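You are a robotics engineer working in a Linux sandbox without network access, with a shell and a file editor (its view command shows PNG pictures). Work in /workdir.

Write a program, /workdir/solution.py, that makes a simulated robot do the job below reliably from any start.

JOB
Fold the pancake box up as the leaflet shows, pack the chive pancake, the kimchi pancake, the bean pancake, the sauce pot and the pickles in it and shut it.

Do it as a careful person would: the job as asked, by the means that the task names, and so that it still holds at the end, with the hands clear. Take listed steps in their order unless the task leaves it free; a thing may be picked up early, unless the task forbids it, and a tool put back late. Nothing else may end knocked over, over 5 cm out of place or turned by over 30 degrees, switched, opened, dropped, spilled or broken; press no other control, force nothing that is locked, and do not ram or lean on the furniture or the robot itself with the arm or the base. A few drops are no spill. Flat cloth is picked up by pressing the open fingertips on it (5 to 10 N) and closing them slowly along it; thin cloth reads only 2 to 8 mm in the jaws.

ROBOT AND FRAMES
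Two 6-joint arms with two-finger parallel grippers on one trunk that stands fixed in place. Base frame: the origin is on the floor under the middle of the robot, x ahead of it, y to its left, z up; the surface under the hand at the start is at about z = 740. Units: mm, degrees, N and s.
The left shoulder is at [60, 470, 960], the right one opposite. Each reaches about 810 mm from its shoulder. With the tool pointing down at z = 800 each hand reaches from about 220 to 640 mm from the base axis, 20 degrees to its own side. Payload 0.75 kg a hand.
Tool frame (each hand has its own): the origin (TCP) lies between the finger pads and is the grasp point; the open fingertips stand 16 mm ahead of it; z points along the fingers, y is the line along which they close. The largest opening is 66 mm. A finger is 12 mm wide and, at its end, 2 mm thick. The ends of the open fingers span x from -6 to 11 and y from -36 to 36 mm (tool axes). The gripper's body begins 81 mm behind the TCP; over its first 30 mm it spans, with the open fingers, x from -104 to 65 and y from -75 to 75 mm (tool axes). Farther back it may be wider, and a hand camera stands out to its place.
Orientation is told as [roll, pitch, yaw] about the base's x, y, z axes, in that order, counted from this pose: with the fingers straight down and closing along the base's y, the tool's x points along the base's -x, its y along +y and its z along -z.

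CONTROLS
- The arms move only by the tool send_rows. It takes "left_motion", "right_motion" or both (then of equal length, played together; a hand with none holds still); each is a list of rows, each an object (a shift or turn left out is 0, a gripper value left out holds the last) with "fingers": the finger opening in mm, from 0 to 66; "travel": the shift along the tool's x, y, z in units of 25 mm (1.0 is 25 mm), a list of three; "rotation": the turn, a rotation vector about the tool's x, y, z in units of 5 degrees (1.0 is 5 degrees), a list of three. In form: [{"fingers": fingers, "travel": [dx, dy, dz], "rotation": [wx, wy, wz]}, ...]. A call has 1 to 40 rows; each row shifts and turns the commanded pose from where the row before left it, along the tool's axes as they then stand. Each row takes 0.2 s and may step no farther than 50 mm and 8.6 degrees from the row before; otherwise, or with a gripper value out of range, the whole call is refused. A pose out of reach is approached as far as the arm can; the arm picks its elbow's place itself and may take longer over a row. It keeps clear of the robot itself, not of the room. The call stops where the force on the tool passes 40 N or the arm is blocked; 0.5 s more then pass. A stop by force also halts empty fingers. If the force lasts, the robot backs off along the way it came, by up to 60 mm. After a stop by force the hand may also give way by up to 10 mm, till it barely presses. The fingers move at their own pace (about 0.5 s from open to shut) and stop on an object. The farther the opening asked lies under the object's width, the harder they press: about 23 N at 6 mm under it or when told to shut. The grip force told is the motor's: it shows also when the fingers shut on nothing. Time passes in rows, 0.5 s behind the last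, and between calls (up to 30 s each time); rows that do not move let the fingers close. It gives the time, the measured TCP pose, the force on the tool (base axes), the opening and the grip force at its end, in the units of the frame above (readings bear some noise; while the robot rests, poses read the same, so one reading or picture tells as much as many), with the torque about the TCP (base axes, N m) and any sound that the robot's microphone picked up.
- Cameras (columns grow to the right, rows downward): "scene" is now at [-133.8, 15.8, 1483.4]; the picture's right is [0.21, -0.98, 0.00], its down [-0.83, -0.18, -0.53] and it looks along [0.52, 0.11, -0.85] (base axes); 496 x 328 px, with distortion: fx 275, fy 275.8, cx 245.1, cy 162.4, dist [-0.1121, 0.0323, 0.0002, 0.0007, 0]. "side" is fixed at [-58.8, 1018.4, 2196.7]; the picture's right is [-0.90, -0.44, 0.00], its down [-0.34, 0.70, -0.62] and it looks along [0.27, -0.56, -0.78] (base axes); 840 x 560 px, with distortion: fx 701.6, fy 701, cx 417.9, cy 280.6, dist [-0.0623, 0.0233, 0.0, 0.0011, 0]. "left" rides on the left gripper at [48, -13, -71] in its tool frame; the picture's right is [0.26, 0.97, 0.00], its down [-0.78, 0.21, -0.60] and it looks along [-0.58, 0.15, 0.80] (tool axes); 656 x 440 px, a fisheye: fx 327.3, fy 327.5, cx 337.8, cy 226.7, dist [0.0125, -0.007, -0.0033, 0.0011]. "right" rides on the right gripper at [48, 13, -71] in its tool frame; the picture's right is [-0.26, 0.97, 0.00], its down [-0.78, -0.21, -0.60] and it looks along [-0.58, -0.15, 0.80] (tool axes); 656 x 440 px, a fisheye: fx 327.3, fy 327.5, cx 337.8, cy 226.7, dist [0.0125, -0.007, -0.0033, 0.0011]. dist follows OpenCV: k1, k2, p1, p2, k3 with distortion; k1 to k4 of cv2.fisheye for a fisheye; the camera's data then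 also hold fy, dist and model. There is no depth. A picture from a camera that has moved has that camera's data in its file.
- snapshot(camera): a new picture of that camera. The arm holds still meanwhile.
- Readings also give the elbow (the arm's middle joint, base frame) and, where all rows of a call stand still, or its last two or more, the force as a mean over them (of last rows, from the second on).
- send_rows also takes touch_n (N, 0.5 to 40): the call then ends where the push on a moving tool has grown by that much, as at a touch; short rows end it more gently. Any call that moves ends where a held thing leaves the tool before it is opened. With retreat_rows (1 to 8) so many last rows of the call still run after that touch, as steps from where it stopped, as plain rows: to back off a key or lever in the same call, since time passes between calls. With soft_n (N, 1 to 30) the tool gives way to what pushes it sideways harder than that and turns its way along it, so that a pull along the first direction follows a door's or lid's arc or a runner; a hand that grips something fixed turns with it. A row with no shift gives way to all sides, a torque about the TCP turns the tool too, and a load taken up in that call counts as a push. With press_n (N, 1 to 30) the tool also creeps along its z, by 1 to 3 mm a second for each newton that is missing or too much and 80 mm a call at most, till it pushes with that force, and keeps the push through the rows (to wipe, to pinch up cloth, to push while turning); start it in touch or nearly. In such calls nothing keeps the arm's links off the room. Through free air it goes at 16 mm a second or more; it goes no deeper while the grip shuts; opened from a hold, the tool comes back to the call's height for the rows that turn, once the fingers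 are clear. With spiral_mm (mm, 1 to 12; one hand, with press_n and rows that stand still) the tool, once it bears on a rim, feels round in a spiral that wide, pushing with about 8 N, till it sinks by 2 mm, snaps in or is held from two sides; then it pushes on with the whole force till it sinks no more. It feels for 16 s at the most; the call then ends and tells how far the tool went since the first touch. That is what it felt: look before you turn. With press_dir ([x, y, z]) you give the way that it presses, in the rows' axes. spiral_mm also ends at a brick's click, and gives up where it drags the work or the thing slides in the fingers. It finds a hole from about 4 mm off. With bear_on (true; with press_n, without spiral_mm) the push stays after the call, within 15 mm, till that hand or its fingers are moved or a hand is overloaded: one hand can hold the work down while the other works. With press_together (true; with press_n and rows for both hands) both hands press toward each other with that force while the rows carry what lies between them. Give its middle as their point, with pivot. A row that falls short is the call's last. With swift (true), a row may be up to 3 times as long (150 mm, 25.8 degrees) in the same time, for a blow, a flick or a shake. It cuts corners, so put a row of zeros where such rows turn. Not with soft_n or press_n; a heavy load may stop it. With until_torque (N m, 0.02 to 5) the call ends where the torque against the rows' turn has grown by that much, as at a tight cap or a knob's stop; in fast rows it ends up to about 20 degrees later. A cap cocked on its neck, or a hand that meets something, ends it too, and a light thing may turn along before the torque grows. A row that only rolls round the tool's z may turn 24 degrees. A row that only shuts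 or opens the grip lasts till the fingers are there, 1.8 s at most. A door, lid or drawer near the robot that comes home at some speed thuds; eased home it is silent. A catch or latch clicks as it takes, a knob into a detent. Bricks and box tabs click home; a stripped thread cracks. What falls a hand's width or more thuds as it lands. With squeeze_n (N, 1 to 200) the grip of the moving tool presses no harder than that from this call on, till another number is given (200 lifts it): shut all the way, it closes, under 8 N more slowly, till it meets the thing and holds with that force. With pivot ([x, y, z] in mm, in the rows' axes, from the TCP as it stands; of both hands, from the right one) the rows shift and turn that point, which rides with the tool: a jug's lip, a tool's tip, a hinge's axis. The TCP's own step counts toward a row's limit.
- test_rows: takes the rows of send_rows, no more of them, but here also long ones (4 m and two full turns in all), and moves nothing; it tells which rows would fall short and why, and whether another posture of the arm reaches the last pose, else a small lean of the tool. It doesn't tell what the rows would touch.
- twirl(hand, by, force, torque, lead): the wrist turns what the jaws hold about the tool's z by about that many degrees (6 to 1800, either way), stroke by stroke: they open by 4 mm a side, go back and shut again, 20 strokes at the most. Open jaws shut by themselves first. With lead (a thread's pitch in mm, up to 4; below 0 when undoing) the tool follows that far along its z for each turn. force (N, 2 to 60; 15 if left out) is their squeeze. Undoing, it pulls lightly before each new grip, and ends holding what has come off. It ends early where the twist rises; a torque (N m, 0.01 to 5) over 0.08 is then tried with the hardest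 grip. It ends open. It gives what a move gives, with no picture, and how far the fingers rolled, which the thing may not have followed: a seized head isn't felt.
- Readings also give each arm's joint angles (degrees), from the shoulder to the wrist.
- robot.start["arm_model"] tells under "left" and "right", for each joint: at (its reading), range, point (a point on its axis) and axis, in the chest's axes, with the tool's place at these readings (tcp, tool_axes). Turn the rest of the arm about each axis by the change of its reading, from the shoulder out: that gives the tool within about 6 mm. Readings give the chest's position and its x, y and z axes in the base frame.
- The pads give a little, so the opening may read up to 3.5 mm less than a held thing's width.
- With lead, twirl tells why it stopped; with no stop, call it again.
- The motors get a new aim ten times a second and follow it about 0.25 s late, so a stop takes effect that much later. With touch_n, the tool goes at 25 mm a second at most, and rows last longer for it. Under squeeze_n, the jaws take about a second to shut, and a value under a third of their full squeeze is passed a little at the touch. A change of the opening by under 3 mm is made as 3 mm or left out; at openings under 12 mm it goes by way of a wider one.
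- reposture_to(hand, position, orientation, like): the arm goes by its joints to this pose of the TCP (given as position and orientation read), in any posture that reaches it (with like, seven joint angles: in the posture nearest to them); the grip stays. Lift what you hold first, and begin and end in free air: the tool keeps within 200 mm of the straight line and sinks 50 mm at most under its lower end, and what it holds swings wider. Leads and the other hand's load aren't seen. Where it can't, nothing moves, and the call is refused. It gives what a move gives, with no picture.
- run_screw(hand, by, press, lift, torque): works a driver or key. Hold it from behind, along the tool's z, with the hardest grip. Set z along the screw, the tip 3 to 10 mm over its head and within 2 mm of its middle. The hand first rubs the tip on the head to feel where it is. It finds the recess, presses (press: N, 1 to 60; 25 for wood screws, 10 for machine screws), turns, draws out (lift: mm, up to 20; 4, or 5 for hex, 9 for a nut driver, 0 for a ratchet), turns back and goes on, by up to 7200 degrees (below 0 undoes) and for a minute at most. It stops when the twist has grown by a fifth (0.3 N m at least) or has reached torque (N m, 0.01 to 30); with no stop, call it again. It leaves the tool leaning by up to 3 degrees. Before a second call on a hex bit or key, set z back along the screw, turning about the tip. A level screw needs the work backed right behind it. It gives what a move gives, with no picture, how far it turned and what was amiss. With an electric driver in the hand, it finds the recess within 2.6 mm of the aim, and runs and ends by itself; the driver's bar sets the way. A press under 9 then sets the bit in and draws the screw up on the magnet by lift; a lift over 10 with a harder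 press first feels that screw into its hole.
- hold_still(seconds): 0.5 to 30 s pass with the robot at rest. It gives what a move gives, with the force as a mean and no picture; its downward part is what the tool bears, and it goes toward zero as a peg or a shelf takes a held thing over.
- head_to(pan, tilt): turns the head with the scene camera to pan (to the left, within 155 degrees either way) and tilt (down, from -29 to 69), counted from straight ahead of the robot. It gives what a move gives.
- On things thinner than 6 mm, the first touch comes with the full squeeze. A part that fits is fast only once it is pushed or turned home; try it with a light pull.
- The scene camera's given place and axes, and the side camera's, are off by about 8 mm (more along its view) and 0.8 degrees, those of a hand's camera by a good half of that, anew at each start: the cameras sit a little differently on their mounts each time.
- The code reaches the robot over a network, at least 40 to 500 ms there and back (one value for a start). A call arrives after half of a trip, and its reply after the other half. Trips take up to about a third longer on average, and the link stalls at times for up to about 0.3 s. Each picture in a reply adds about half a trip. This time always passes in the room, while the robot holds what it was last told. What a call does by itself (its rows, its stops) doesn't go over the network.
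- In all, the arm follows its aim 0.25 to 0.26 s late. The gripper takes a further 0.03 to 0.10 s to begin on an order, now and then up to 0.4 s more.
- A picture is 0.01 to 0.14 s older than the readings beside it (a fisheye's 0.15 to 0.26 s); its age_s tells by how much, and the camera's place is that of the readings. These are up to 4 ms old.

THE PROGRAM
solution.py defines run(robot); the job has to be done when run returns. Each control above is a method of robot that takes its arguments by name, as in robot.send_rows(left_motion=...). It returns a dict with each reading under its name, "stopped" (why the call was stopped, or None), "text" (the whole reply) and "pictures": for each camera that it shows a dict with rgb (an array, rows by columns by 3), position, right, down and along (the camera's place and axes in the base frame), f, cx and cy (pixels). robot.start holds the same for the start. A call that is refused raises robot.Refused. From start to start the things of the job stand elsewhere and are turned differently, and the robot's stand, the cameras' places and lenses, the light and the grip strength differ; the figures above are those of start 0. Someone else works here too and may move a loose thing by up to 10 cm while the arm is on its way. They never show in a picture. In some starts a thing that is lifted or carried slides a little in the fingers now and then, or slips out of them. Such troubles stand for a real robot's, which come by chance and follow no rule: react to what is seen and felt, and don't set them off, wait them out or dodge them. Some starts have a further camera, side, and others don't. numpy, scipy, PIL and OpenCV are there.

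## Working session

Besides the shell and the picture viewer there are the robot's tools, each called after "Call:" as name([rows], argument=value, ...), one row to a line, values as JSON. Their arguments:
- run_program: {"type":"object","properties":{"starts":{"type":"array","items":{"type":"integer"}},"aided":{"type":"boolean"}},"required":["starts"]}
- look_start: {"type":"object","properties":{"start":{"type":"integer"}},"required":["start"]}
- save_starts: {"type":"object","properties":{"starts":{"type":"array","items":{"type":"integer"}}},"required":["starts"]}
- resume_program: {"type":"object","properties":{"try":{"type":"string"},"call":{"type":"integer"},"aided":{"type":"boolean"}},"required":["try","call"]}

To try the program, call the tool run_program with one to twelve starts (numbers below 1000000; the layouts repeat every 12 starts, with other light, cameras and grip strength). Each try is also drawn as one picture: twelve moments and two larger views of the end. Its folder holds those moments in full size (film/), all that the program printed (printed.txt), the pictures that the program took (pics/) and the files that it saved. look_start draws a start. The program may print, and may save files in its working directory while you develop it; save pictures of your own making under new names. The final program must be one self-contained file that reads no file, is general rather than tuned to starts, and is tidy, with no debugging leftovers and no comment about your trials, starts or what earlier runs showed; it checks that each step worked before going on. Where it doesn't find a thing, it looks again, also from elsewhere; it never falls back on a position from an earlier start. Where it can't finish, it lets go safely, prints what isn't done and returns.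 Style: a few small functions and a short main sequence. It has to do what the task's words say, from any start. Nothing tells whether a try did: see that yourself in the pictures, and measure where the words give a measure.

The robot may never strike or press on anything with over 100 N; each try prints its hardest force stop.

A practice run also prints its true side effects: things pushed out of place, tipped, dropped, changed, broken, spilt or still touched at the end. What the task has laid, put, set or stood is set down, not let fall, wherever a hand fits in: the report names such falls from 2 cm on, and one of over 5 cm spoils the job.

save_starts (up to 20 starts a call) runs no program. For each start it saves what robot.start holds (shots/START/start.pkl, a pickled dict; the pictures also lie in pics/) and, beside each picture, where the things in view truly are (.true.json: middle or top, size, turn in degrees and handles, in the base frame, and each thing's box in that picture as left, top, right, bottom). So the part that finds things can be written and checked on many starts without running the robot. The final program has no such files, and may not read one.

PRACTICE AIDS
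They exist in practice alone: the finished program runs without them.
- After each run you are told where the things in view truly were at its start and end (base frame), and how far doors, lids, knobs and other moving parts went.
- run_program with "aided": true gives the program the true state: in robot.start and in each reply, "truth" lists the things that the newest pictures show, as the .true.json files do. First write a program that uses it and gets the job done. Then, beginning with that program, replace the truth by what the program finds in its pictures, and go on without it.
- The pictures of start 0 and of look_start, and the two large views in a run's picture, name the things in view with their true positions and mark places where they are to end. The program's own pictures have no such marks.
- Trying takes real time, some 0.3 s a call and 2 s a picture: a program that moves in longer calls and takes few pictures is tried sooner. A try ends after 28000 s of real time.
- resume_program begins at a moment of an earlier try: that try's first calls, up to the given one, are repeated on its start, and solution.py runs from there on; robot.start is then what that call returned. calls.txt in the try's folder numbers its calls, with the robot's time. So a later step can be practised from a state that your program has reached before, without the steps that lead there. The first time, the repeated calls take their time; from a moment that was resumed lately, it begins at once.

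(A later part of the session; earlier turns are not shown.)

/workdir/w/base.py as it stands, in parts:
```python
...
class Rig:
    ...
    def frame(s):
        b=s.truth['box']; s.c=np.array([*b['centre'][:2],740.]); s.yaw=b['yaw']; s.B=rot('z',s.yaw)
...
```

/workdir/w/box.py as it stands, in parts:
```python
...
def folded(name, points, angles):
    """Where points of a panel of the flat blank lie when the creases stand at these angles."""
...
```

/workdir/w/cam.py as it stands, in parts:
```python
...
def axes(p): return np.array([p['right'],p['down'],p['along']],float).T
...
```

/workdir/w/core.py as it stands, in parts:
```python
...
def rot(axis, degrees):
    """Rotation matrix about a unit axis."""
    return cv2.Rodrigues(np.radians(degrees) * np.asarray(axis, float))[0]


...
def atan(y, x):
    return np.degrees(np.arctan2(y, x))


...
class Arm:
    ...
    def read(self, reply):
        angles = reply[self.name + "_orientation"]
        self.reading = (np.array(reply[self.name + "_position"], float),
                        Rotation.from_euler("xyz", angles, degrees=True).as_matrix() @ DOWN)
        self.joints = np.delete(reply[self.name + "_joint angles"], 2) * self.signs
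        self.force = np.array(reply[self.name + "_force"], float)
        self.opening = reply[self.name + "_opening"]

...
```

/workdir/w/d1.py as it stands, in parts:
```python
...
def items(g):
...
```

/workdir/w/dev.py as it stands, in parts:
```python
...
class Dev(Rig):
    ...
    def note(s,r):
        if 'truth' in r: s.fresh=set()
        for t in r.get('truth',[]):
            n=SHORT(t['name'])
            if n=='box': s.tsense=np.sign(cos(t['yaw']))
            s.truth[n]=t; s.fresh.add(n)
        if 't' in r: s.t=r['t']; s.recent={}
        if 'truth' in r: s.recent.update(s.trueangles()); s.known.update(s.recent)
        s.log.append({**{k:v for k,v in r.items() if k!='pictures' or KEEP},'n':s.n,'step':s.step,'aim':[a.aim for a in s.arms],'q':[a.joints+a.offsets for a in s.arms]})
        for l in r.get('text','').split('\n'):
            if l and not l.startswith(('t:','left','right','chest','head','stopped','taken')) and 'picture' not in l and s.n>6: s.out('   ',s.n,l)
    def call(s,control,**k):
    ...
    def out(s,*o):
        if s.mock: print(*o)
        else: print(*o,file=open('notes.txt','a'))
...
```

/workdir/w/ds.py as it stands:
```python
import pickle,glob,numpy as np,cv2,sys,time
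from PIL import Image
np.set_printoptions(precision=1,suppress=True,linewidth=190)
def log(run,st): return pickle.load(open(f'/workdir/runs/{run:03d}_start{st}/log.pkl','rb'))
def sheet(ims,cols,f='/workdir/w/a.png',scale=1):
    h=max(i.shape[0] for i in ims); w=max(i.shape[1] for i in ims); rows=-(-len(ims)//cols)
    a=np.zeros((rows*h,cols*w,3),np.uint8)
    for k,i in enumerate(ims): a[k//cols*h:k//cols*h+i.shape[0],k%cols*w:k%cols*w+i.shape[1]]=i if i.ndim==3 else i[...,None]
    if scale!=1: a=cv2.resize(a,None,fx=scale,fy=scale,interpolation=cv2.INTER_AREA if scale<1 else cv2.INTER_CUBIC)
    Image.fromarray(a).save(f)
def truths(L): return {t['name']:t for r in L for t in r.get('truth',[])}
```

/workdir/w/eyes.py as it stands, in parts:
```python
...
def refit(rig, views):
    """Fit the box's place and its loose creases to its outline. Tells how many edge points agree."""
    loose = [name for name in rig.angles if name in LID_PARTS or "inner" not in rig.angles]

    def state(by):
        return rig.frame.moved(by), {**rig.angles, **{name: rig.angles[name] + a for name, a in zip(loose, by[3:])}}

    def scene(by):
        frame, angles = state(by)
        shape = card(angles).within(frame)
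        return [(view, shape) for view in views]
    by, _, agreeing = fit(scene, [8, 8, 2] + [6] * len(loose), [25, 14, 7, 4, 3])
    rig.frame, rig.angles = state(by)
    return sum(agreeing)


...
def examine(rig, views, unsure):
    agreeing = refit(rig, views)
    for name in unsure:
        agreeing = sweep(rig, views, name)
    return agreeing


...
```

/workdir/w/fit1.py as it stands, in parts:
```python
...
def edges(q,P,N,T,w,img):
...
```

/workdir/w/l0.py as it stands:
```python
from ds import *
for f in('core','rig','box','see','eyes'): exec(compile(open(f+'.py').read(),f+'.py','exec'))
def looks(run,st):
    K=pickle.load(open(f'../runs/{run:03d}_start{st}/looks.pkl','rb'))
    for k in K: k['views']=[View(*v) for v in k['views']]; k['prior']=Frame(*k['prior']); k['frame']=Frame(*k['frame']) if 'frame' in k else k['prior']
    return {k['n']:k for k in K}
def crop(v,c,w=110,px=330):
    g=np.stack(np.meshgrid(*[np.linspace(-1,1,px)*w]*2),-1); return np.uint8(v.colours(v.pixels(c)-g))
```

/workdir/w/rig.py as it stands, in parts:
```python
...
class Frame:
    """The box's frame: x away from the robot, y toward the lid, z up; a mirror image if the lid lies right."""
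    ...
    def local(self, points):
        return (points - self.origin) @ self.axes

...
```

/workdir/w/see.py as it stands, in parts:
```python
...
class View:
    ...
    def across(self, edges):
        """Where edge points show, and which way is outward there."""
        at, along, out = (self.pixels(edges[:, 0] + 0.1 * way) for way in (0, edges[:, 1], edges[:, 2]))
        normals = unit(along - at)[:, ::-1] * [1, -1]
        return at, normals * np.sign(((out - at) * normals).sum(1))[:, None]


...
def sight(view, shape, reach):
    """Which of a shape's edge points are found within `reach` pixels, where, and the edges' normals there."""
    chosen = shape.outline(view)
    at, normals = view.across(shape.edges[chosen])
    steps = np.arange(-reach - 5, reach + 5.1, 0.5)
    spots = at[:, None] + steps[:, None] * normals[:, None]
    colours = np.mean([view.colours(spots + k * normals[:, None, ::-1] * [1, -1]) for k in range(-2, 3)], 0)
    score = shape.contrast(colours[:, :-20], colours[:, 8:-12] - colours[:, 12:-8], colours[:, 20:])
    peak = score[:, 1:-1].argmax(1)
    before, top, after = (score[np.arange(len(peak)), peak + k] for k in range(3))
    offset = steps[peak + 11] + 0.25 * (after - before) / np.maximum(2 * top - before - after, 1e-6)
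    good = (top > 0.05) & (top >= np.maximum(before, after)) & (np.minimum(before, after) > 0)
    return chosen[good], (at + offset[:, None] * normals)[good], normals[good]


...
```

```bash
cd /workdir/w; cat > lb.py <<'E'
from l0 import *
from scipy.optimize import least_squares
def lidstate(r,box):
    T={t['name'][12:]:t for t in r.get('truth',[])}; f=Frame(box['centre'],rot(Z,box['yaw'])@Y); obs=[]
    for n,p,m in(('lid flap',348,'flap'),('lid',236.3,'lid')):
        if n in T: obs.append((m,p,T[n]['now'] if m=='flap' else 0,f.local(np.array(T[n]['centre']))[1:]))
    if not obs: return f"{T['back wall']['now']:.0f}/?" if 'back wall' in T else '?'
    def res(a): return np.r_[np.concatenate([folded(m,np.array([0,p,1.5]),dict(back=a[0],lid=a[1],flap=fl))[1:]-c for m,p,fl,c in obs]),[9*(a[i]-T[n]['now']) for i,n in enumerate(('back wall','lid')) if n in T]]
    a=least_squares(res,[20,30]).x; return f'{a[0]:.0f}/{a[1]:.0f}'+('' if 'lid' in T or 'back wall' in T else '~')
if __name__=='__main__':
  run=int(sys.argv[1])
  for s in eval(sys.argv[2]):
    L=log(run,s); N={int(l.split()[0]):l.split()[1] for l in open(f'../runs/{run:03d}_start{s}/notes.txt') if l[0].isdigit() and 'slip' not in l and '==' not in l}; o=[]; box=None
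    for r in L:
        box=next((t for t in r.get('truth',[]) if t['name']=='pancake box'),box)
        if r['step'] in sys.argv[3].split(',') and (r['n'] in N or N.get(r['n']-1)=='lift'): o.append(N.get(r['n'],'rel')[:5]+' '+lidstate(r,box))
    print(s,*o,sep='; ')
E
python3 lb.py 45 103,110,104,101 back,fwing,nwing,flap; cd ../runs;  for s in 103 110 104 101; do echo "--$s"; sed -n '/== lock/,/== flap/p' 045_start$s/notes.txt | grep -vE ' (slip|in|place|==) ' | sed -E 's/ P 0,0,0//; s/(near|far) (back|front) ear=[0-9/]+ ?//g' | cut -c1-110 | head -24; done
```

```text
103; place -0/-0; look[ ?; in 0/-0; lift ?; rel -7/14~; in 0/4; lift 14/29~; rel -4/12~; in 0/4; lift 13/31~; rel -5/15~; up 74/36; look[ 30/?; grip 31/?; twist 31/14; look[ 29/?; touch 24/21~; squee 32/11; look[ 29/?; touch 27/19~; squee 33/12; look[ 31/?; grip ?; twist 24/19; look[ 25/?; touch 16/21~; squee 30/2; look[ 29/?; touch 20/17~; squee 22/12; look[ 26/?; grip 27/10~; twist 6/11; look[ ?
110; place -0/-0; look[ ?; in 0/-0; lift 10/31~; rel -3/11~; up 69/41; look[ 29/?; grip ?; twist 28/20; look[ 27/?; touch 24/22~; squee 29/15; look[ 27/?; grip ?; twist 25/18; look[ 27/?; touch 25/16~; squee 28/12; look[ 26/?; touch 24/20~; squee 30/9; look[ 27/?; touch 24/20~; squee 29/9; look[ 27/?; touch 26/19~; squee 32/7; look[ 28/?; look[ ?; grip 25/18~; twist 1/23; look[ ?
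104; place -0/-0; drag -0/0; place -0/-0; look[ ?; in 0/-0; lift 23/18~; rel -7/11~; in 4/-3; lift 23/18~; rel -1/6~; in 5/-3; lift 23/18~; rel -6/13~; up 91/16; look[ 38/?; grip ?; twist 39/2; look[ 38/?; touch 29/11~; squee 39/-2; look[ 38/?; touch 31/10~; squee 42/-1; look[ 38/?; grip ?; twist 29/8; look[ ?; touch -0/38~; squee 20/10; look[ ?; touch 8/15~; squee 13/7; look[ ?; touch 8/15~; squee 11/9
101; place -0/-0; look[ ?; in 0/-0; lift 10/31~; rel -3/11~; up 67/44; look[ ?; grip ?; twist 28/19; look[ 27/?; touch 24/23~; squee 31/14; look[ 28/?; touch 28/21~; squee 29/17; look[ 28/?; touch 27/21~; squee 28/17; look[ 27/?; grip ?; twist 25/21; look[ 27/?; touch 26/20~; squee 29/15; look[ 28/?; touch 24/23~; squee 31/14; look[ 28/?; touch 25/24~; squee 28/16; look[ 28/?; touch 26/20~; squee 32/10; look[ 28/?; touch 27/21~; squee 34/9; TROUB 28/?
--103
363 look[126] 
367 lift e -3,-11,2 P 0,-7,-3 F -1,0,-4 g66
370 lift e -1,-11,1 P 0,-7,-3 F 1,2,-5 g66
373 lift e 1,-11,1 P 0,-7,-3 F 1,1,-4 g66
377 up e 5,1,1 F -5,7,-1 g66
382 look[120] back=29/30
389 grip e -3,1,3 F 0,0,1 g2
390 twist e -5,10,-2 F 11,-4,-2 g2 box -3,2,2,0
396 look[117] far wing=68
403 touch e -4,0,0 F -5,4,2 g56
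405 squeeze e -4,3,-2 F 2,-1,2 g21
410 look[115] far wing=78
417 touch e -3,0,1 F -6,1,2 g54
420 squeeze e 0,6,6 F 2,1,3 g20 box -2,1,1,0
426 look[84] back=19/31 far wing=85
433 grip e 0,0,1 F 3,-3,-1 g2
434 twist e 2,-1,1 F -3,1,-1 g2
440 look[88] back=11/25 near wing=66 box -1,-2,0,0
447 touch e 0,0,0 F 0,-2,4 g54 box -1,-2,0,0
449 squeeze e 1,3,-2 F -6,3,1 g19 box 2,-4,-2,0
454 look[60] back=20/29 near wing=68 box -1,-3,-1,0
461 touch e 0,1,0 F 0,1,4 g51 box -1,-3,-1,0
463 squeeze e 1,0,1 F -4,-2,1 g39 box 1,-6,-3,0
468 look[54] back=19/26 near wing=100 box -2,-5,-2,0
--110
354 look[141] 
361 lift e -2,-4,0 P 0,-7,-3 F 1,3,-3 g66
365 up e 1,2,-2 F -6,8,-3 g66
370 look[126] back=29/29
377 grip e 3,0,-1 F 12,-3,-1 g2
378 twist e 1,-3,1 F 6,-4,-1 g2
384 look[127] far wing=69
388 touch e -1,0,-1 F -8,1,2 g54
390 squeeze e 3,5,0 F 1,0,1 g20
395 look[110] back=21/27 far wing=91 box -1,2,0,0
399 grip e 1,-1,0 F -2,2,1 g2 box -1,2,0,0
400 twist e 2,-1,0 F -4,3,0 g2 box -1,2,0,0
406 look[111] back=20/27 near wing=67
413 touch e -1,1,-2 F 3,-1,0 g52
415 squeeze e -3,3,-2 F -7,3,1 g21
420 look[123] back=21/26 near wing=78
427 touch e -3,-1,-1 F 1,-2,1 g51
429 squeeze e 0,1,-1 F -5,1,-1 g23
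434 look[119] back=21/27 near wing=78
441 touch e -2,0,-1 F 1,-1,2 g50
443 squeeze e -2,3,-2 F -6,5,3 g22
448 look[98] near wing=81
453 touch e -1,0,-1 F -1,-2,2 g50
    454 stops so far: 1
--104
    348 stops so far: 2, the hardest at 40 N
    349 stops so far: 2, the hardest at 40 N
    350 stops so far: 2, the hardest at 40 N
    351 stops so far: 2, the hardest at 40 N
    352 stops so far: 2, the hardest at 40 N
    353 stops so far: 2, the hardest at 40 N
    354 stops so far: 2, the hardest at 40 N
354 drag e -3,2,-1 P -4,-1,-9 F 8,-2,2 g0 box -2,0,-2,0
354 drag e -4,-2,-1 P 0,-4,-9 F 2,8,5 g0 box -2,0,-2,0
    355 stops so far: 2, the hardest at 40 N
    356 stops so far: 2, the hardest at 40 N
358 look[220] 
    359 stops so far: 2, the hardest at 40 N
    360 stops so far: 2, the hardest at 40 N
    361 stops so far: 2, the hardest at 40 N
    362 stops so far: 2, the hardest at 40 N
363 look[116] 
    364 stops so far: 2, the hardest at 40 N
    365 stops so far: 2, the hardest at 40 N
    366 stops so far: 2, the hardest at 40 N
    367 stops so far: 2, the hardest at 40 N
    368 stops so far: 2, the hardest at 40 N
    369 stops so far: 2, the hardest at 40 N
    370 stops so far: 2, the hardest at 40 N
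--101
308 look[129] 
314 lift e -1,-4,-1 P 0,-7,-3 F 3,2,-4 g66
318 up e 2,3,-2 F -7,8,-1 g66
323 look[127] back=29
327 grip e 0,-1,1 F 10,-1,0 g2
328 twist e 0,0,0 F 9,-3,-2 g2
334 look[120] front=88/51 far wing=69
339 touch e -1,-1,0 F -3,2,1 g54
341 squeeze e 1,1,0 F 3,-1,2 g20 box -2,-1,1,0
346 look[115] front=88/51 far wing=83 box -1,-2,1,0
353 touch e -2,-2,0 F -9,2,0 g50 box -1,-2,1,0
355 squeeze e 3,5,0 F 4,1,3 g20 box -2,-2,1,0
360 look[120] front=88/51 far wing=82 box -1,-2,0,0
366 touch e 0,0,-1 F -9,1,2 g51 box -1,-2,0,0
368 squeeze e 4,7,-2 F 3,0,3 g20
373 look[118] front=88/51 far wing=102
378 grip e 0,0,0 F 1,2,0 g2
379 twist e -1,1,-1 F -5,5,1 g2
385 look[127] front=88/51 near wing=70 box -1,-2,0,0
390 touch e 0,1,-1 F 1,-1,-1 g54 box -1,-2,0,0
392 squeeze e 0,2,-1 F -8,5,2 g22 box 0,-2,0,0
397 look[129] front=88/51 near wing=76
404 touch e -1,0,-1 F -1,0,3 g53
407 squeeze e 3,3,3 F -7,4,1 g22
```

```bash
cd /workdir/w; sed -i "s/'stopped','taken'))/'stopped','taken','stops so'))/" dev.py; sed -i '/stops so far/d' ../runs/045*/notes.txt; cat > lk.py <<'E'
from ds import *
run=int(sys.argv[1])
for s in eval(sys.argv[2]):
    L=log(run,s); N={int(l.split()[0]):l.split() for l in open(f'../runs/{run:03d}_start{s}/notes.txt') if l[0].isdigit() and '==' not in l}; o=[]
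    for r in L:
        if r['step']=='lock' and (r['n'] in N or 'heard' in r.get('text','')):
            T={t['name'][12:]:t.get('now') for t in r['truth']}; w=N.get(r['n'],['','-']); f=lambda *ks:'/'.join(f'{T[k]:.0f}' if k in T else '?' for k in ks)
            o.append(' '.join([w[1]]+([w[3],w[8]] if len(w)>8 and w[2]=='e' else [])+[f('front wall','wall top','inner wall'),'E'+f('left front ear','right front ear')]+['S'+f('left side','right side')]*(w[1] in('up','down'))+['CLICK']*r.get('text','').count('click')))
            if 'look' in w[1] and len(sys.argv)<4: break
    print(s,*o,sep='; ')
E
python3 lk.py 44 0; python3 lk.py 45 108,103,110,104,106,101
```

```text
108; up 0,3,2 g28 90/5/4 E90/90 S84/?; over 1,9,26 g32 93/54/34 E116/116; down 0,0,0 g30 92/58/30 E116/116 S84/?; shut 0,0,0 g0 91/66/16 E100/100; press -17,-14,-34 g0 48/52/15 E84/83; place 49/49/15 E84/?; drag -2,-3,-1 g0 33/61/18 E84/83; place 41/49/15 E84/83; look[89] 41/49/15 E84/?
103; up -1,1,1 g28 87/9/4 E89/89 S?/86; over -1,-1,1 g32 89/98/36 E91/91; down -1,-1,2 g27 90/98/59 E90/90 S?/90; shut 0,-1,3 g8 90/72/108 E90/90; press -1,-2,-2 g0 90/84/95 E90/90 CLICK CLICK; look[110] 89/85/94 E?/90
110; up 0,0,2 g27 89/4/4 E90/90 S90/?; over 0,-1,3 g31 88/98/36 E90/90; down -1,0,3 g28 89/97/58 E90/90 S90/?; shut 1,0,4 g8 90/71/109 E90/90; press -3,-1,-2 g0 90/84/95 E90/90 CLICK CLICK; look[119] 89/84/95 E90/?
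104; up 2,1,2 g27 90/4/3 E90/89 S92/?; over 2,1,3 g34 90/98/30 E90/90; down 3,0,6 g29 90/98/56 E90/90 S91/?; shut 3,1,7 g8 90/71/109 E90/90; press -1,-1,-3 g0 90/81/98 E90/90 CLICK CLICK; look[108] 90/81/98 E90/?
106; up -2,3,2 g27 90/6/4 E90/90 S?/88; over -1,-1,5 g32 88/98/30 E90/90; down 1,0,12 g28 88/97/52 E90/90 S?/90; shut 0,4,11 g18 89/86/78 E90/90; look[116] 51/55/44 E?/87
101; up 2,2,3 g27 88/6/4 E90/89 S90/?; over 2,1,5 g33 88/98/31 E90/90; down 0,1,0 g28 89/97/59 E90/90 S90/?; shut 1,1,2 g8 90/71/110 E90/90; press -2,-3,-3 g0 90/70/108 E90/90; look[86] 90/70/108 E90/?Traceback (most recent call last):
  File "/workdir/w/lk.py", line 3, in <module>
    for s in eval(sys.argv[2]):
             ~~~~^^^^^^^^^^^^^
TypeError: 'int' object is not iterable
```

```bash
cd /workdir/runs; for s in 103 110; do echo "--$s"; sed -n '/== flap/,$p' 045_start$s/notes.txt | sed -E 's/ P 0,0,0//; s/(near|far) (back|front) ear=[0-9/]+ ?//g; s/array|np.float64|pancake//g; s/^[0-9]+ //; s/  +/ /g' | cut -c1-90 | head -36 | tr '\n' ';'; echo; done; cd ../w; python3 - <<'E'
from l0 import *
import glob
fs=sorted(glob.glob('../runs/045_start103/pics/*left.png'),key=lambda f:int(f.split('/')[-1].split('_')[0])); print(len(fs),fs[-1])
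K=looks(45,103); J=looks(45,110); print(list(K)[-3:],list(J)[-12:])
sheet([np.array(Image.open(f))[::-1,::-1,:3] for f in (fs[-11],fs[-1])]+[list(K.values())[-1]['views'][0].picture['rgb'][::-1,::-1]],3,scale=.75)
E
```

```text
--103
== flap t=1187 box 0,-2,0,0;look[200] lid=21/9 near wing=98/86;locate chive (([ 0.4, -0. , 0. ]), (1.8));down 4 e -4,0,-1 F 0,-1,1 g66;grip e -4,-1,-1 F -2,-1,3 g44;carried True e 1,0,-2 F -1,2,1 g44;set e -4,1,0 F 2,-2,2 g44;locate chive (([-4.6, -3.9, 0. ]), (2.0));== chive t=1262;look[203] lid=21/9 near wing=98/86;locate kimchi (([-0.2, 0.5, 0. ]), (1.8));down 0 e -1,1,-2 F 2,-1,3 g66;grip e -2,0,-3 F -4,-1,4 g45;carried True e 2,-1,-3 F 0,-1,2 g44;set e -2,3,-2 F 0,0,2 g44;locate kimchi (([-1.9, 0.8, 0. ]), (1.1));== kimchi t=1316;look[199] lid=21/9 near wing=98/86;locate bean (([0.6, 0.5, 0. ]), (2.0));down 16 e -1,1,-1 F -1,0,2 g66;grip e 0,1,0 F -3,0,3 g50;carried True e 4,0,1 F -1,1,2 g50;set e -3,3,0 F -1,1,5 g50;locate bean None;TROUBLE the bean is not to be seen;
--110
== flap t=1410;look[223] ;locate chive (([-0.7, 3.3, 0. ]), (1.8));down 8 e 0,0,-1 F 0,0,2 g66;grip e -2,-1,-2 F -2,1,2 g0;carried False e -2,-1,-2 F -2,1,2 g0;locate chive None;locate chive (([-1.2, 4.6, 0. ]), (1.3));look[234] ;locate chive (([-0.5, 0.1, 0. ]), (2.0));down 8 e -1,0,0 F 2,-1,4 g66;grip e -3,1,-2 F -1,1,2 g43;carried True e -1,0,-2 F 1,1,1 g43;set e -2,0,0 F -2,-2,2 g43;locate chive (([-1.5, -0.1, 0. ]), (2.2));== chive t=1562;look[240] ;locate kimchi (([-1.3, 1.8, 0. ]), (1.4));down 0 e 0,0,0 F -1,0,3 g66;grip e 0,0,0 F -3,0,3 g44;carried True e -2,0,1 F 0,0,2 g44;set e 1,-1,1 F 1,1,4 g45;locate kimchi (([ 1.3, -0.4, 0. ]), (1.3));== kimchi t=1622;look[224] ;locate bean (([ 0.5, -0.5, 0. ]), (2.0));down 0 e -3,0,0 F 1,0,2 g66;grip e -4,0,-3 F -3,-1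,2 g46;carried False e -4,0,-3 F -3,-1,2 g46;locate bean (([ 0., -1., 0.]), (2.0));look[229] ;locate bean (([-0.5, 0. , 0. ]), (3.0));down 0 e -2,-1,-2 F -3,-1,3 g66;grip e -3,0,-4 F 3,1,2 g49;carried True e -3,0,-4 F -7,-1,1 g49;set e 1,0,0 F -1,0,1 g49;
72 ../runs/045_start103/pics/683_left.png
[534, 549, 564] [581, 592, 602, 616, 631, 642, 652, 666, 681, 689, 699, 710]
```

View /workdir/w/a.png

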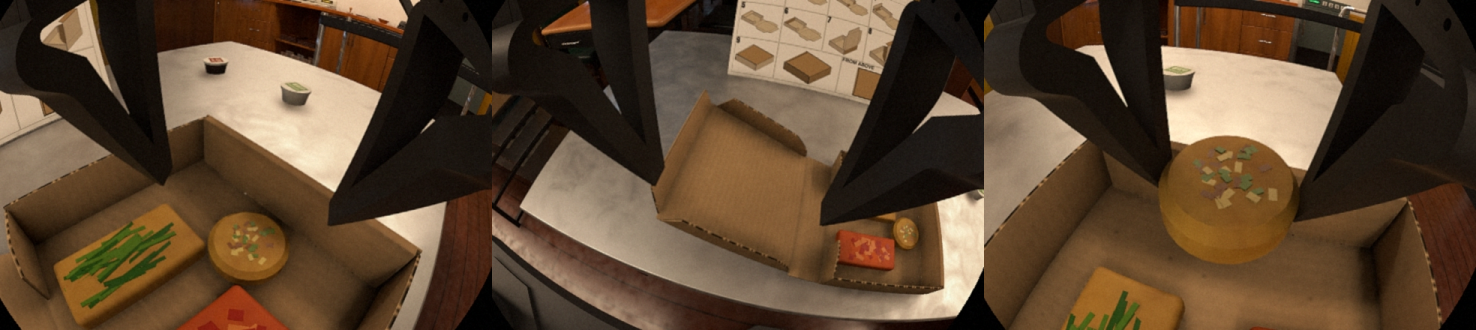

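```bash
cd /workdir/w; cat > lf.py <<'E'
from ds import *
run=int(sys.argv[1])
for s in eval(sys.argv[2]):
    last={}; o=[]
    for r in log(run,s):
        for t in r.get('truth',[]):
            if 'box' not in t['name'] and t['centre'][2]<758:
                c=np.array(t['centre']); n=t['name'][:5]
                if n in last and np.linalg.norm(c-last[n])>6: o.append(f"{r['n']} {n} {c.round().astype(int)}")
                last[n]=c
    print(s,*o,sep='; ')
E
python3 lf.py 45 110,103,106; sed -n '/== kimchi/,$p' ../runs/045_start110/notes.txt | grep -E 'grip|carried|locate' | sed -E 's/ e .* g/ g/; s/array|np.float64|pancake//g; s/  +/ /g' | tr '\n' ';'; grep -n -B1 -A3 'grip.*g0' ../runs/045_start110/notes.txt | cut -c1-60
python3 - <<'E'
from ds import *
for r in log(45,110):
    if r['step'] in('chive','kimchi','bean') and 'left_opening' in r and r['left_opening']<55 : print(r['n'],r['left_opening'],r['left_grip_force'],end='; ')
E
```

```text
110; 55 sauce [ 591 -402  752]; 493 chive [330 458 748]; 542 chive [446  27 752]; 571 kimch [365  32 751]
103; 65 chive [379 540 751]; 115 bean  [500 427 752]; 509 chive [433  28 753]; 539 kimch [352  34 752]; 569 bean  [391 -44 751]
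106; 54 chive [330 583 751]; 74 kimch [461 534 752]
584 locate bean (([ 0.5, -0.5, 0. ]), (2.0));591 grip g46;591 carried False g46;597 locate bean (([ 0., -1., 0.]), (2.0));605 locate bean (([-0.5, 0. , 0. ]), (3.0));612 grip g49;615 carried True g49;626 locate bean (([ 4., -1., 0.]), (3.0));634 locate bean (([-0.2, -0.6, 0. ]), (1.8));641 grip g48;641 carried False g48;647 locate bean (([ 1.7, -2.4, 0. ]), (2.0));655 locate bean (([ 0.5, -0.5, 0. ]), (1.4));662 grip g49;665 carried True g49;676 locate bean (([-3.5, 2. , 0. ]), (2.0));684 locate bean (([-0.5, -0.5, 0. ]), (1.4));688 grip g47;688 carried False g47;694 locate bean (([-0.5, -0.5, 0. ]), (2.0));702 locate bean (([0., 0., 0.]), (2.0));709 grip g48;709 carried False g48;715 locate bean (([ 0., -3., 0.]), (2.0));159-498 down 8 e 0,0,-1 P 0,0,0 F 0,0,2 g66
160:499 grip e -2,-1,-2 P 0,0,0 F -2,1,2 g0
161-499 carried False e -2,-1,-2 P 0,0,0 F -2,1,2 g0
162-505 locate chive pancake None
163-517 locate chive pancake (array([-1.2,  4.6,  0. ]), np.
485 0.0 25.9; 499 0.0 0.1; 532 43.2 3.7; 533 43.2 3.3; 534 43.2 3.5; 535 43.2 3.2; 536 43.2 3.6; 538 43.2 4.1; 539 43.2 3.7; 540 43.2 3.2; 541 43.2 3.6; 542 43.2 3.5; 562 44.4 2.4; 563 44.4 2.4; 564 44.4 2.7; 565 44.4 2.2; 567 44.4 2.5; 568 44.4 2.4; 569 44.4 2.7; 570 44.4 2.7; 571 44.7 2.3; 591 45.8 10.7; 612 48.7 3.5; 613 48.7 2.7; 614 48.7 2.7; 615 48.7 2.8; 617 48.7 2.5; 618 48.7 2.8; 619 48.7 3.2; 620 48.7 3.3; 621 48.7 2.7; 641 47.8 3.5; 662 49.0 2.5; 663 48.7 2.7; 664 48.7 2.7; 665 48.7 2.3; 667 48.7 2.6; 668 48.7 2.9; 669 48.7 2.5; 670 48.7 2.7; 671 48.7 3.2; 688 47.0 3.9; 709 47.6 4.2; 
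```

```bash
cd /workdir/w
cat > lF.py <<'E'
from ds import *
run=int(sys.argv[1])
for s in eval(sys.argv[2]):
    M={}
    for r in log(run,s):
        if 'left_force' in r:
            for h in('left','right'):
                f=np.array(r[h+'_force']); k=r['step']+h[0].upper()
                if np.linalg.norm(f)>max(22,np.linalg.norm(M.get(k,0))): M[k]=f
    print(s,*[f"{k} {','.join('%.0f'%x for x in v)}" for k,v in M.items()],sep='; ')
E
python3 lF.py 45 108,103,110,104,106,101; python3 - <<'E'
from ds import *
for r in log(45,104):
    if 66<=r['n']<=73 and 'left_force' in r: print(r['n'],r['left_force'],r['right_force'],r['stopped'])
E
python3 - <<'E'
s=open('eyes.py').read()
s=s.replace("[8, 8, 2] + [6] * len(loose), [25, 14, 7, 4, 3]","[30, 30, 12] + [12] * len(loose), [45, 30, 20, 12, 6, 4, 3]")
open('eyes.py','w').write(s)
s=open('see.py').read()
s=s.replace('''    at, normals = view.across(shape.edges[chosen])
''','''    at, normals = view.across(shape.edges[chosen])
    if not len(chosen):
        return chosen, at, normals
''')
open('see.py','w').write(s)
E
cat > l3.py <<'E'
from l0 import *
class G: pass
from multiprocessing import Pool
def one(a):
  run,st=a; out=[]; E=[]; C=[]
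  for n,k in looks(run,st).items():
    if k.get('agree') is None or len(sys.argv)>3 and not eval(sys.argv[3]): continue
    g=G(); g.frame,g.angles=k['prior'],dict(k['angles']); V=k['views']; t=time.time(); U=k['unsure']
    c=examine(g,V,U); f=k['frame']; e=np.r_[f.local(g.frame.origin)[:2],atan(*(g.frame.axes[:,0]@f.axes)[1::-1])]; seen=k.get('seen',{}); E.append(e); C.append(c//len(V))
    bad=[m for m,v in g.angles.items() if m not in('top','inner') and seen.get(m,0)>-5 and abs(v-seen.get(m,v))>(3 if m in U else 7)]
    if bad or (abs(e)>[2.5,2.5,1]).any() or c<50*len(V): out.append(f"{st} {n} {k['step']} {c} {e} "+' '.join(f'{m}={g.angles[m]:.0f}/{seen[m]:.0f}' for m in bad))
  return '\n'.join(out[:9]+[f'{st} n={len(E)} bad={len(out)} mean {np.mean(E,0)} sd {np.std(E,0)} agree {sorted(C)[:4]}']) if E else ''
print(*Pool(2).map(one,[(int(sys.argv[1]),s) for s in eval('np.r_['+sys.argv[2]+']')]),sep='\n')
E
export OMP_NUM_THREADS=1 OPENBLAS_NUM_THREADS=1; time python3 l3.py 45 103,110,104,106,101 "'inner' not in k['angles']"
```

```text
108; nsideL 2,2,30; nsideR -10,-5,19; fsideL -12,5,28; bfearL -7,7,21; bnearL -7,7,23; fnearR -9,-10,25; fnearL -12,22,10; frontR -3,-1,24; lockL -12,9,36; lockR -0,-2,26
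103; nsideR -3,-3,30; fsideR -15,-7,32; bfearR -3,-4,22; bnearR -9,-11,23; fnearL -9,10,24; fnearR -12,-18,13; frontL -3,3,24; lockL -8,10,21; lockR 2,1,29; backR -4,-8,25; fwingR -2,-2,24
110; nsideL 15,-7,26; nsideR -12,-9,19; fsideL -12,4,32; bnearL -8,10,23; ffearR -6,-6,21; fnearR -11,-10,24; frontR -4,-10,24; lockR -1,0,25; lockL -0,2,30; nwingL -2,2,23; flapL -2,1,23
104; nsideL 2,0,29; nsideR -8,-15,21; fsideL -13,4,31; bnearL -7,8,22; ffearR -4,-4,25; fnearR -14,-14,34; frontR -8,-11,24; lockL -0,-0,32; backL 2,-1,25; fwingL 2,-2,23
106; nsideR -1,-5,32; nsideL -13,11,20; fsideR -13,-7,29; bfearR -8,-7,22; bnearR -10,-9,23; ffearL -7,7,22; fnearL -8,12,25; frontL 5,-5,26; lockL 1,-2,26; lockR -3,-2,29
101; nsideL 11,-3,29; nsideR -13,-10,19; fsideL -12,6,30; bfearL -5,4,23; bnearL -10,9,23; ffearR -6,-7,21; fnearL -14,25,13; fnearR -10,-9,26; frontR 1,-5,24; lockL 1,-0,30; backL -0,-0,23; fwingL -1,1,24; nwingL -2,1,24
67 [0.6, -0.3, 27.2] [6.2, 7.1, -3.2] None
68 [0.9, 0.0, 27.0] [1.3, 0.6, 2.1] None
69 [0.5, -0.1, 27.3] [-0.5, -1.1, 1.7] None
70 [0.9, -0.4, 28.0] [0.8, 1.6, -0.3] None
71 [1.3, -0.3, 27.1] [0.6, 1.1, -1.6] None
72 [6.5, 0.2, 26.1] [-12.3, 0.4, 1.7] None
73 [-0.3, 0.8, 0.4] [-3.8, -3.8, 1.7] stopped in row 7 (left hand): the force on the tool passed its limit at 40 N (the readings are from after the stop); the commanded pose is now the measured one
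103 332 front 123 [-1.3  1.2  0.3] front=48/45
103 n=20 bad=1 mean [ 0.1 -0.2 -0.4] sd [0.6 0.5 0.3] agree [104, 104, 105, 109]
110 n=24 bad=0 mean [-0.  -1.1 -0.3] sd [0.4 0.5 0.3] agree [130, 137, 138, 139]
104 92 nside 55 [-16.9   0.7  -3.1] near side=65/-0 near front ear=-18/0 near back ear=-19/0
104 102 nside 280 [-0.6 -1.3  0.5] near front ear=-18/0 near back ear=-18/0
104 109 nside 131 [-0.6 -2.   0.5] near front ear=-18/0 near back ear=-18/0
104 127 nside 136 [-1.3 -1.7 -0.1] near front ear=-18/0 near back ear=-18/0
104 181 fside 51 [13.4 -1.3  2.5] far side=88/-0 far front ear=-18/0 far back ear=-18/0
104 197 fside 107 [-2.  -1.  -0.2] far front ear=-18/0 far back ear=-18/0
104 311 front 96 [ 0.3 -0.2  0.3] near side=100/73
104 328 front 119 [ 0.1 -0.   0.1] near side=101/73
104 n=26 bad=8 mean [-1.  -0.7  0. ] sd [4.3 0.7 0.8] agree [25, 27, 96, 96]
106 118 nside 134 [-0.5  0.1 -0.3] near side=48/43 near front ear=-18/0 near back ear=-17/0
106 n=20 bad=1 mean [ 0.1 -0.7  0.4] sd [0.6 0.5 0.3] agree [111, 114, 115, 118]
101 68 nside 303 [ 0.3 -0.1 -1. ] 
101 172 bfear 128 [ 0.8  0.2 -1. ] 
101 179 bnear 126 [ 0.8  0.6 -1.1] 
101 n=21 bad=3 mean [ 0.8  0.1 -0.6] sd [0.4 0.4 0.3] agree [90, 96, 103, 105]
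real	0m50.414s
user	1m25.615s
sys	0m0.199s
```

```bash
cd /workdir/w; ls; wc -l core.py rig.py box.py see.py eyes.py fold.py pack.py steps.py dev.py room.py mk.py
```

```text
Q.pkl
a.png
all.png
b.png
base.py
box.py
cal.pkl
cal42.pkl
cam.py
core.py
d1.py
dev.py
dry.sh
ds.py
e1.py
e2.py
e3.py
e4.py
e5.py
e6.py
e7.py
e8.py
e9.py
eyes.py
fing.py
fit0.py
fit1.py
fit2.py
fit3.py
fit4.py
fold.py
he.npy
l0.py
l1.py
l2.py
l3.py
lF.py
lay.py
lb.py
left_mount.npy
lf.py
lg.py
lib0.py
lk.py
mk.py
o1.txt
o2.txt
pack.py
prof.py
pv.pkl
rig.py
rig_old.py
right_mount.npy
room.py
s1.py
s2.py
s2_closing_ok.py
scan.py
see.py
steps.py
t1.py
t2.py
t3.py
t4.py
t5.py
t6.py
t7.py
t8.py
tune.py
v.py
  158 core.py
  208 rig.py
   56 box.py
  253 see.py
  149 eyes.py
  386 fold.py
  241 pack.py
   12 steps.py
  111 dev.py
   70 room.py
   36 mk.py
 1680 total
```

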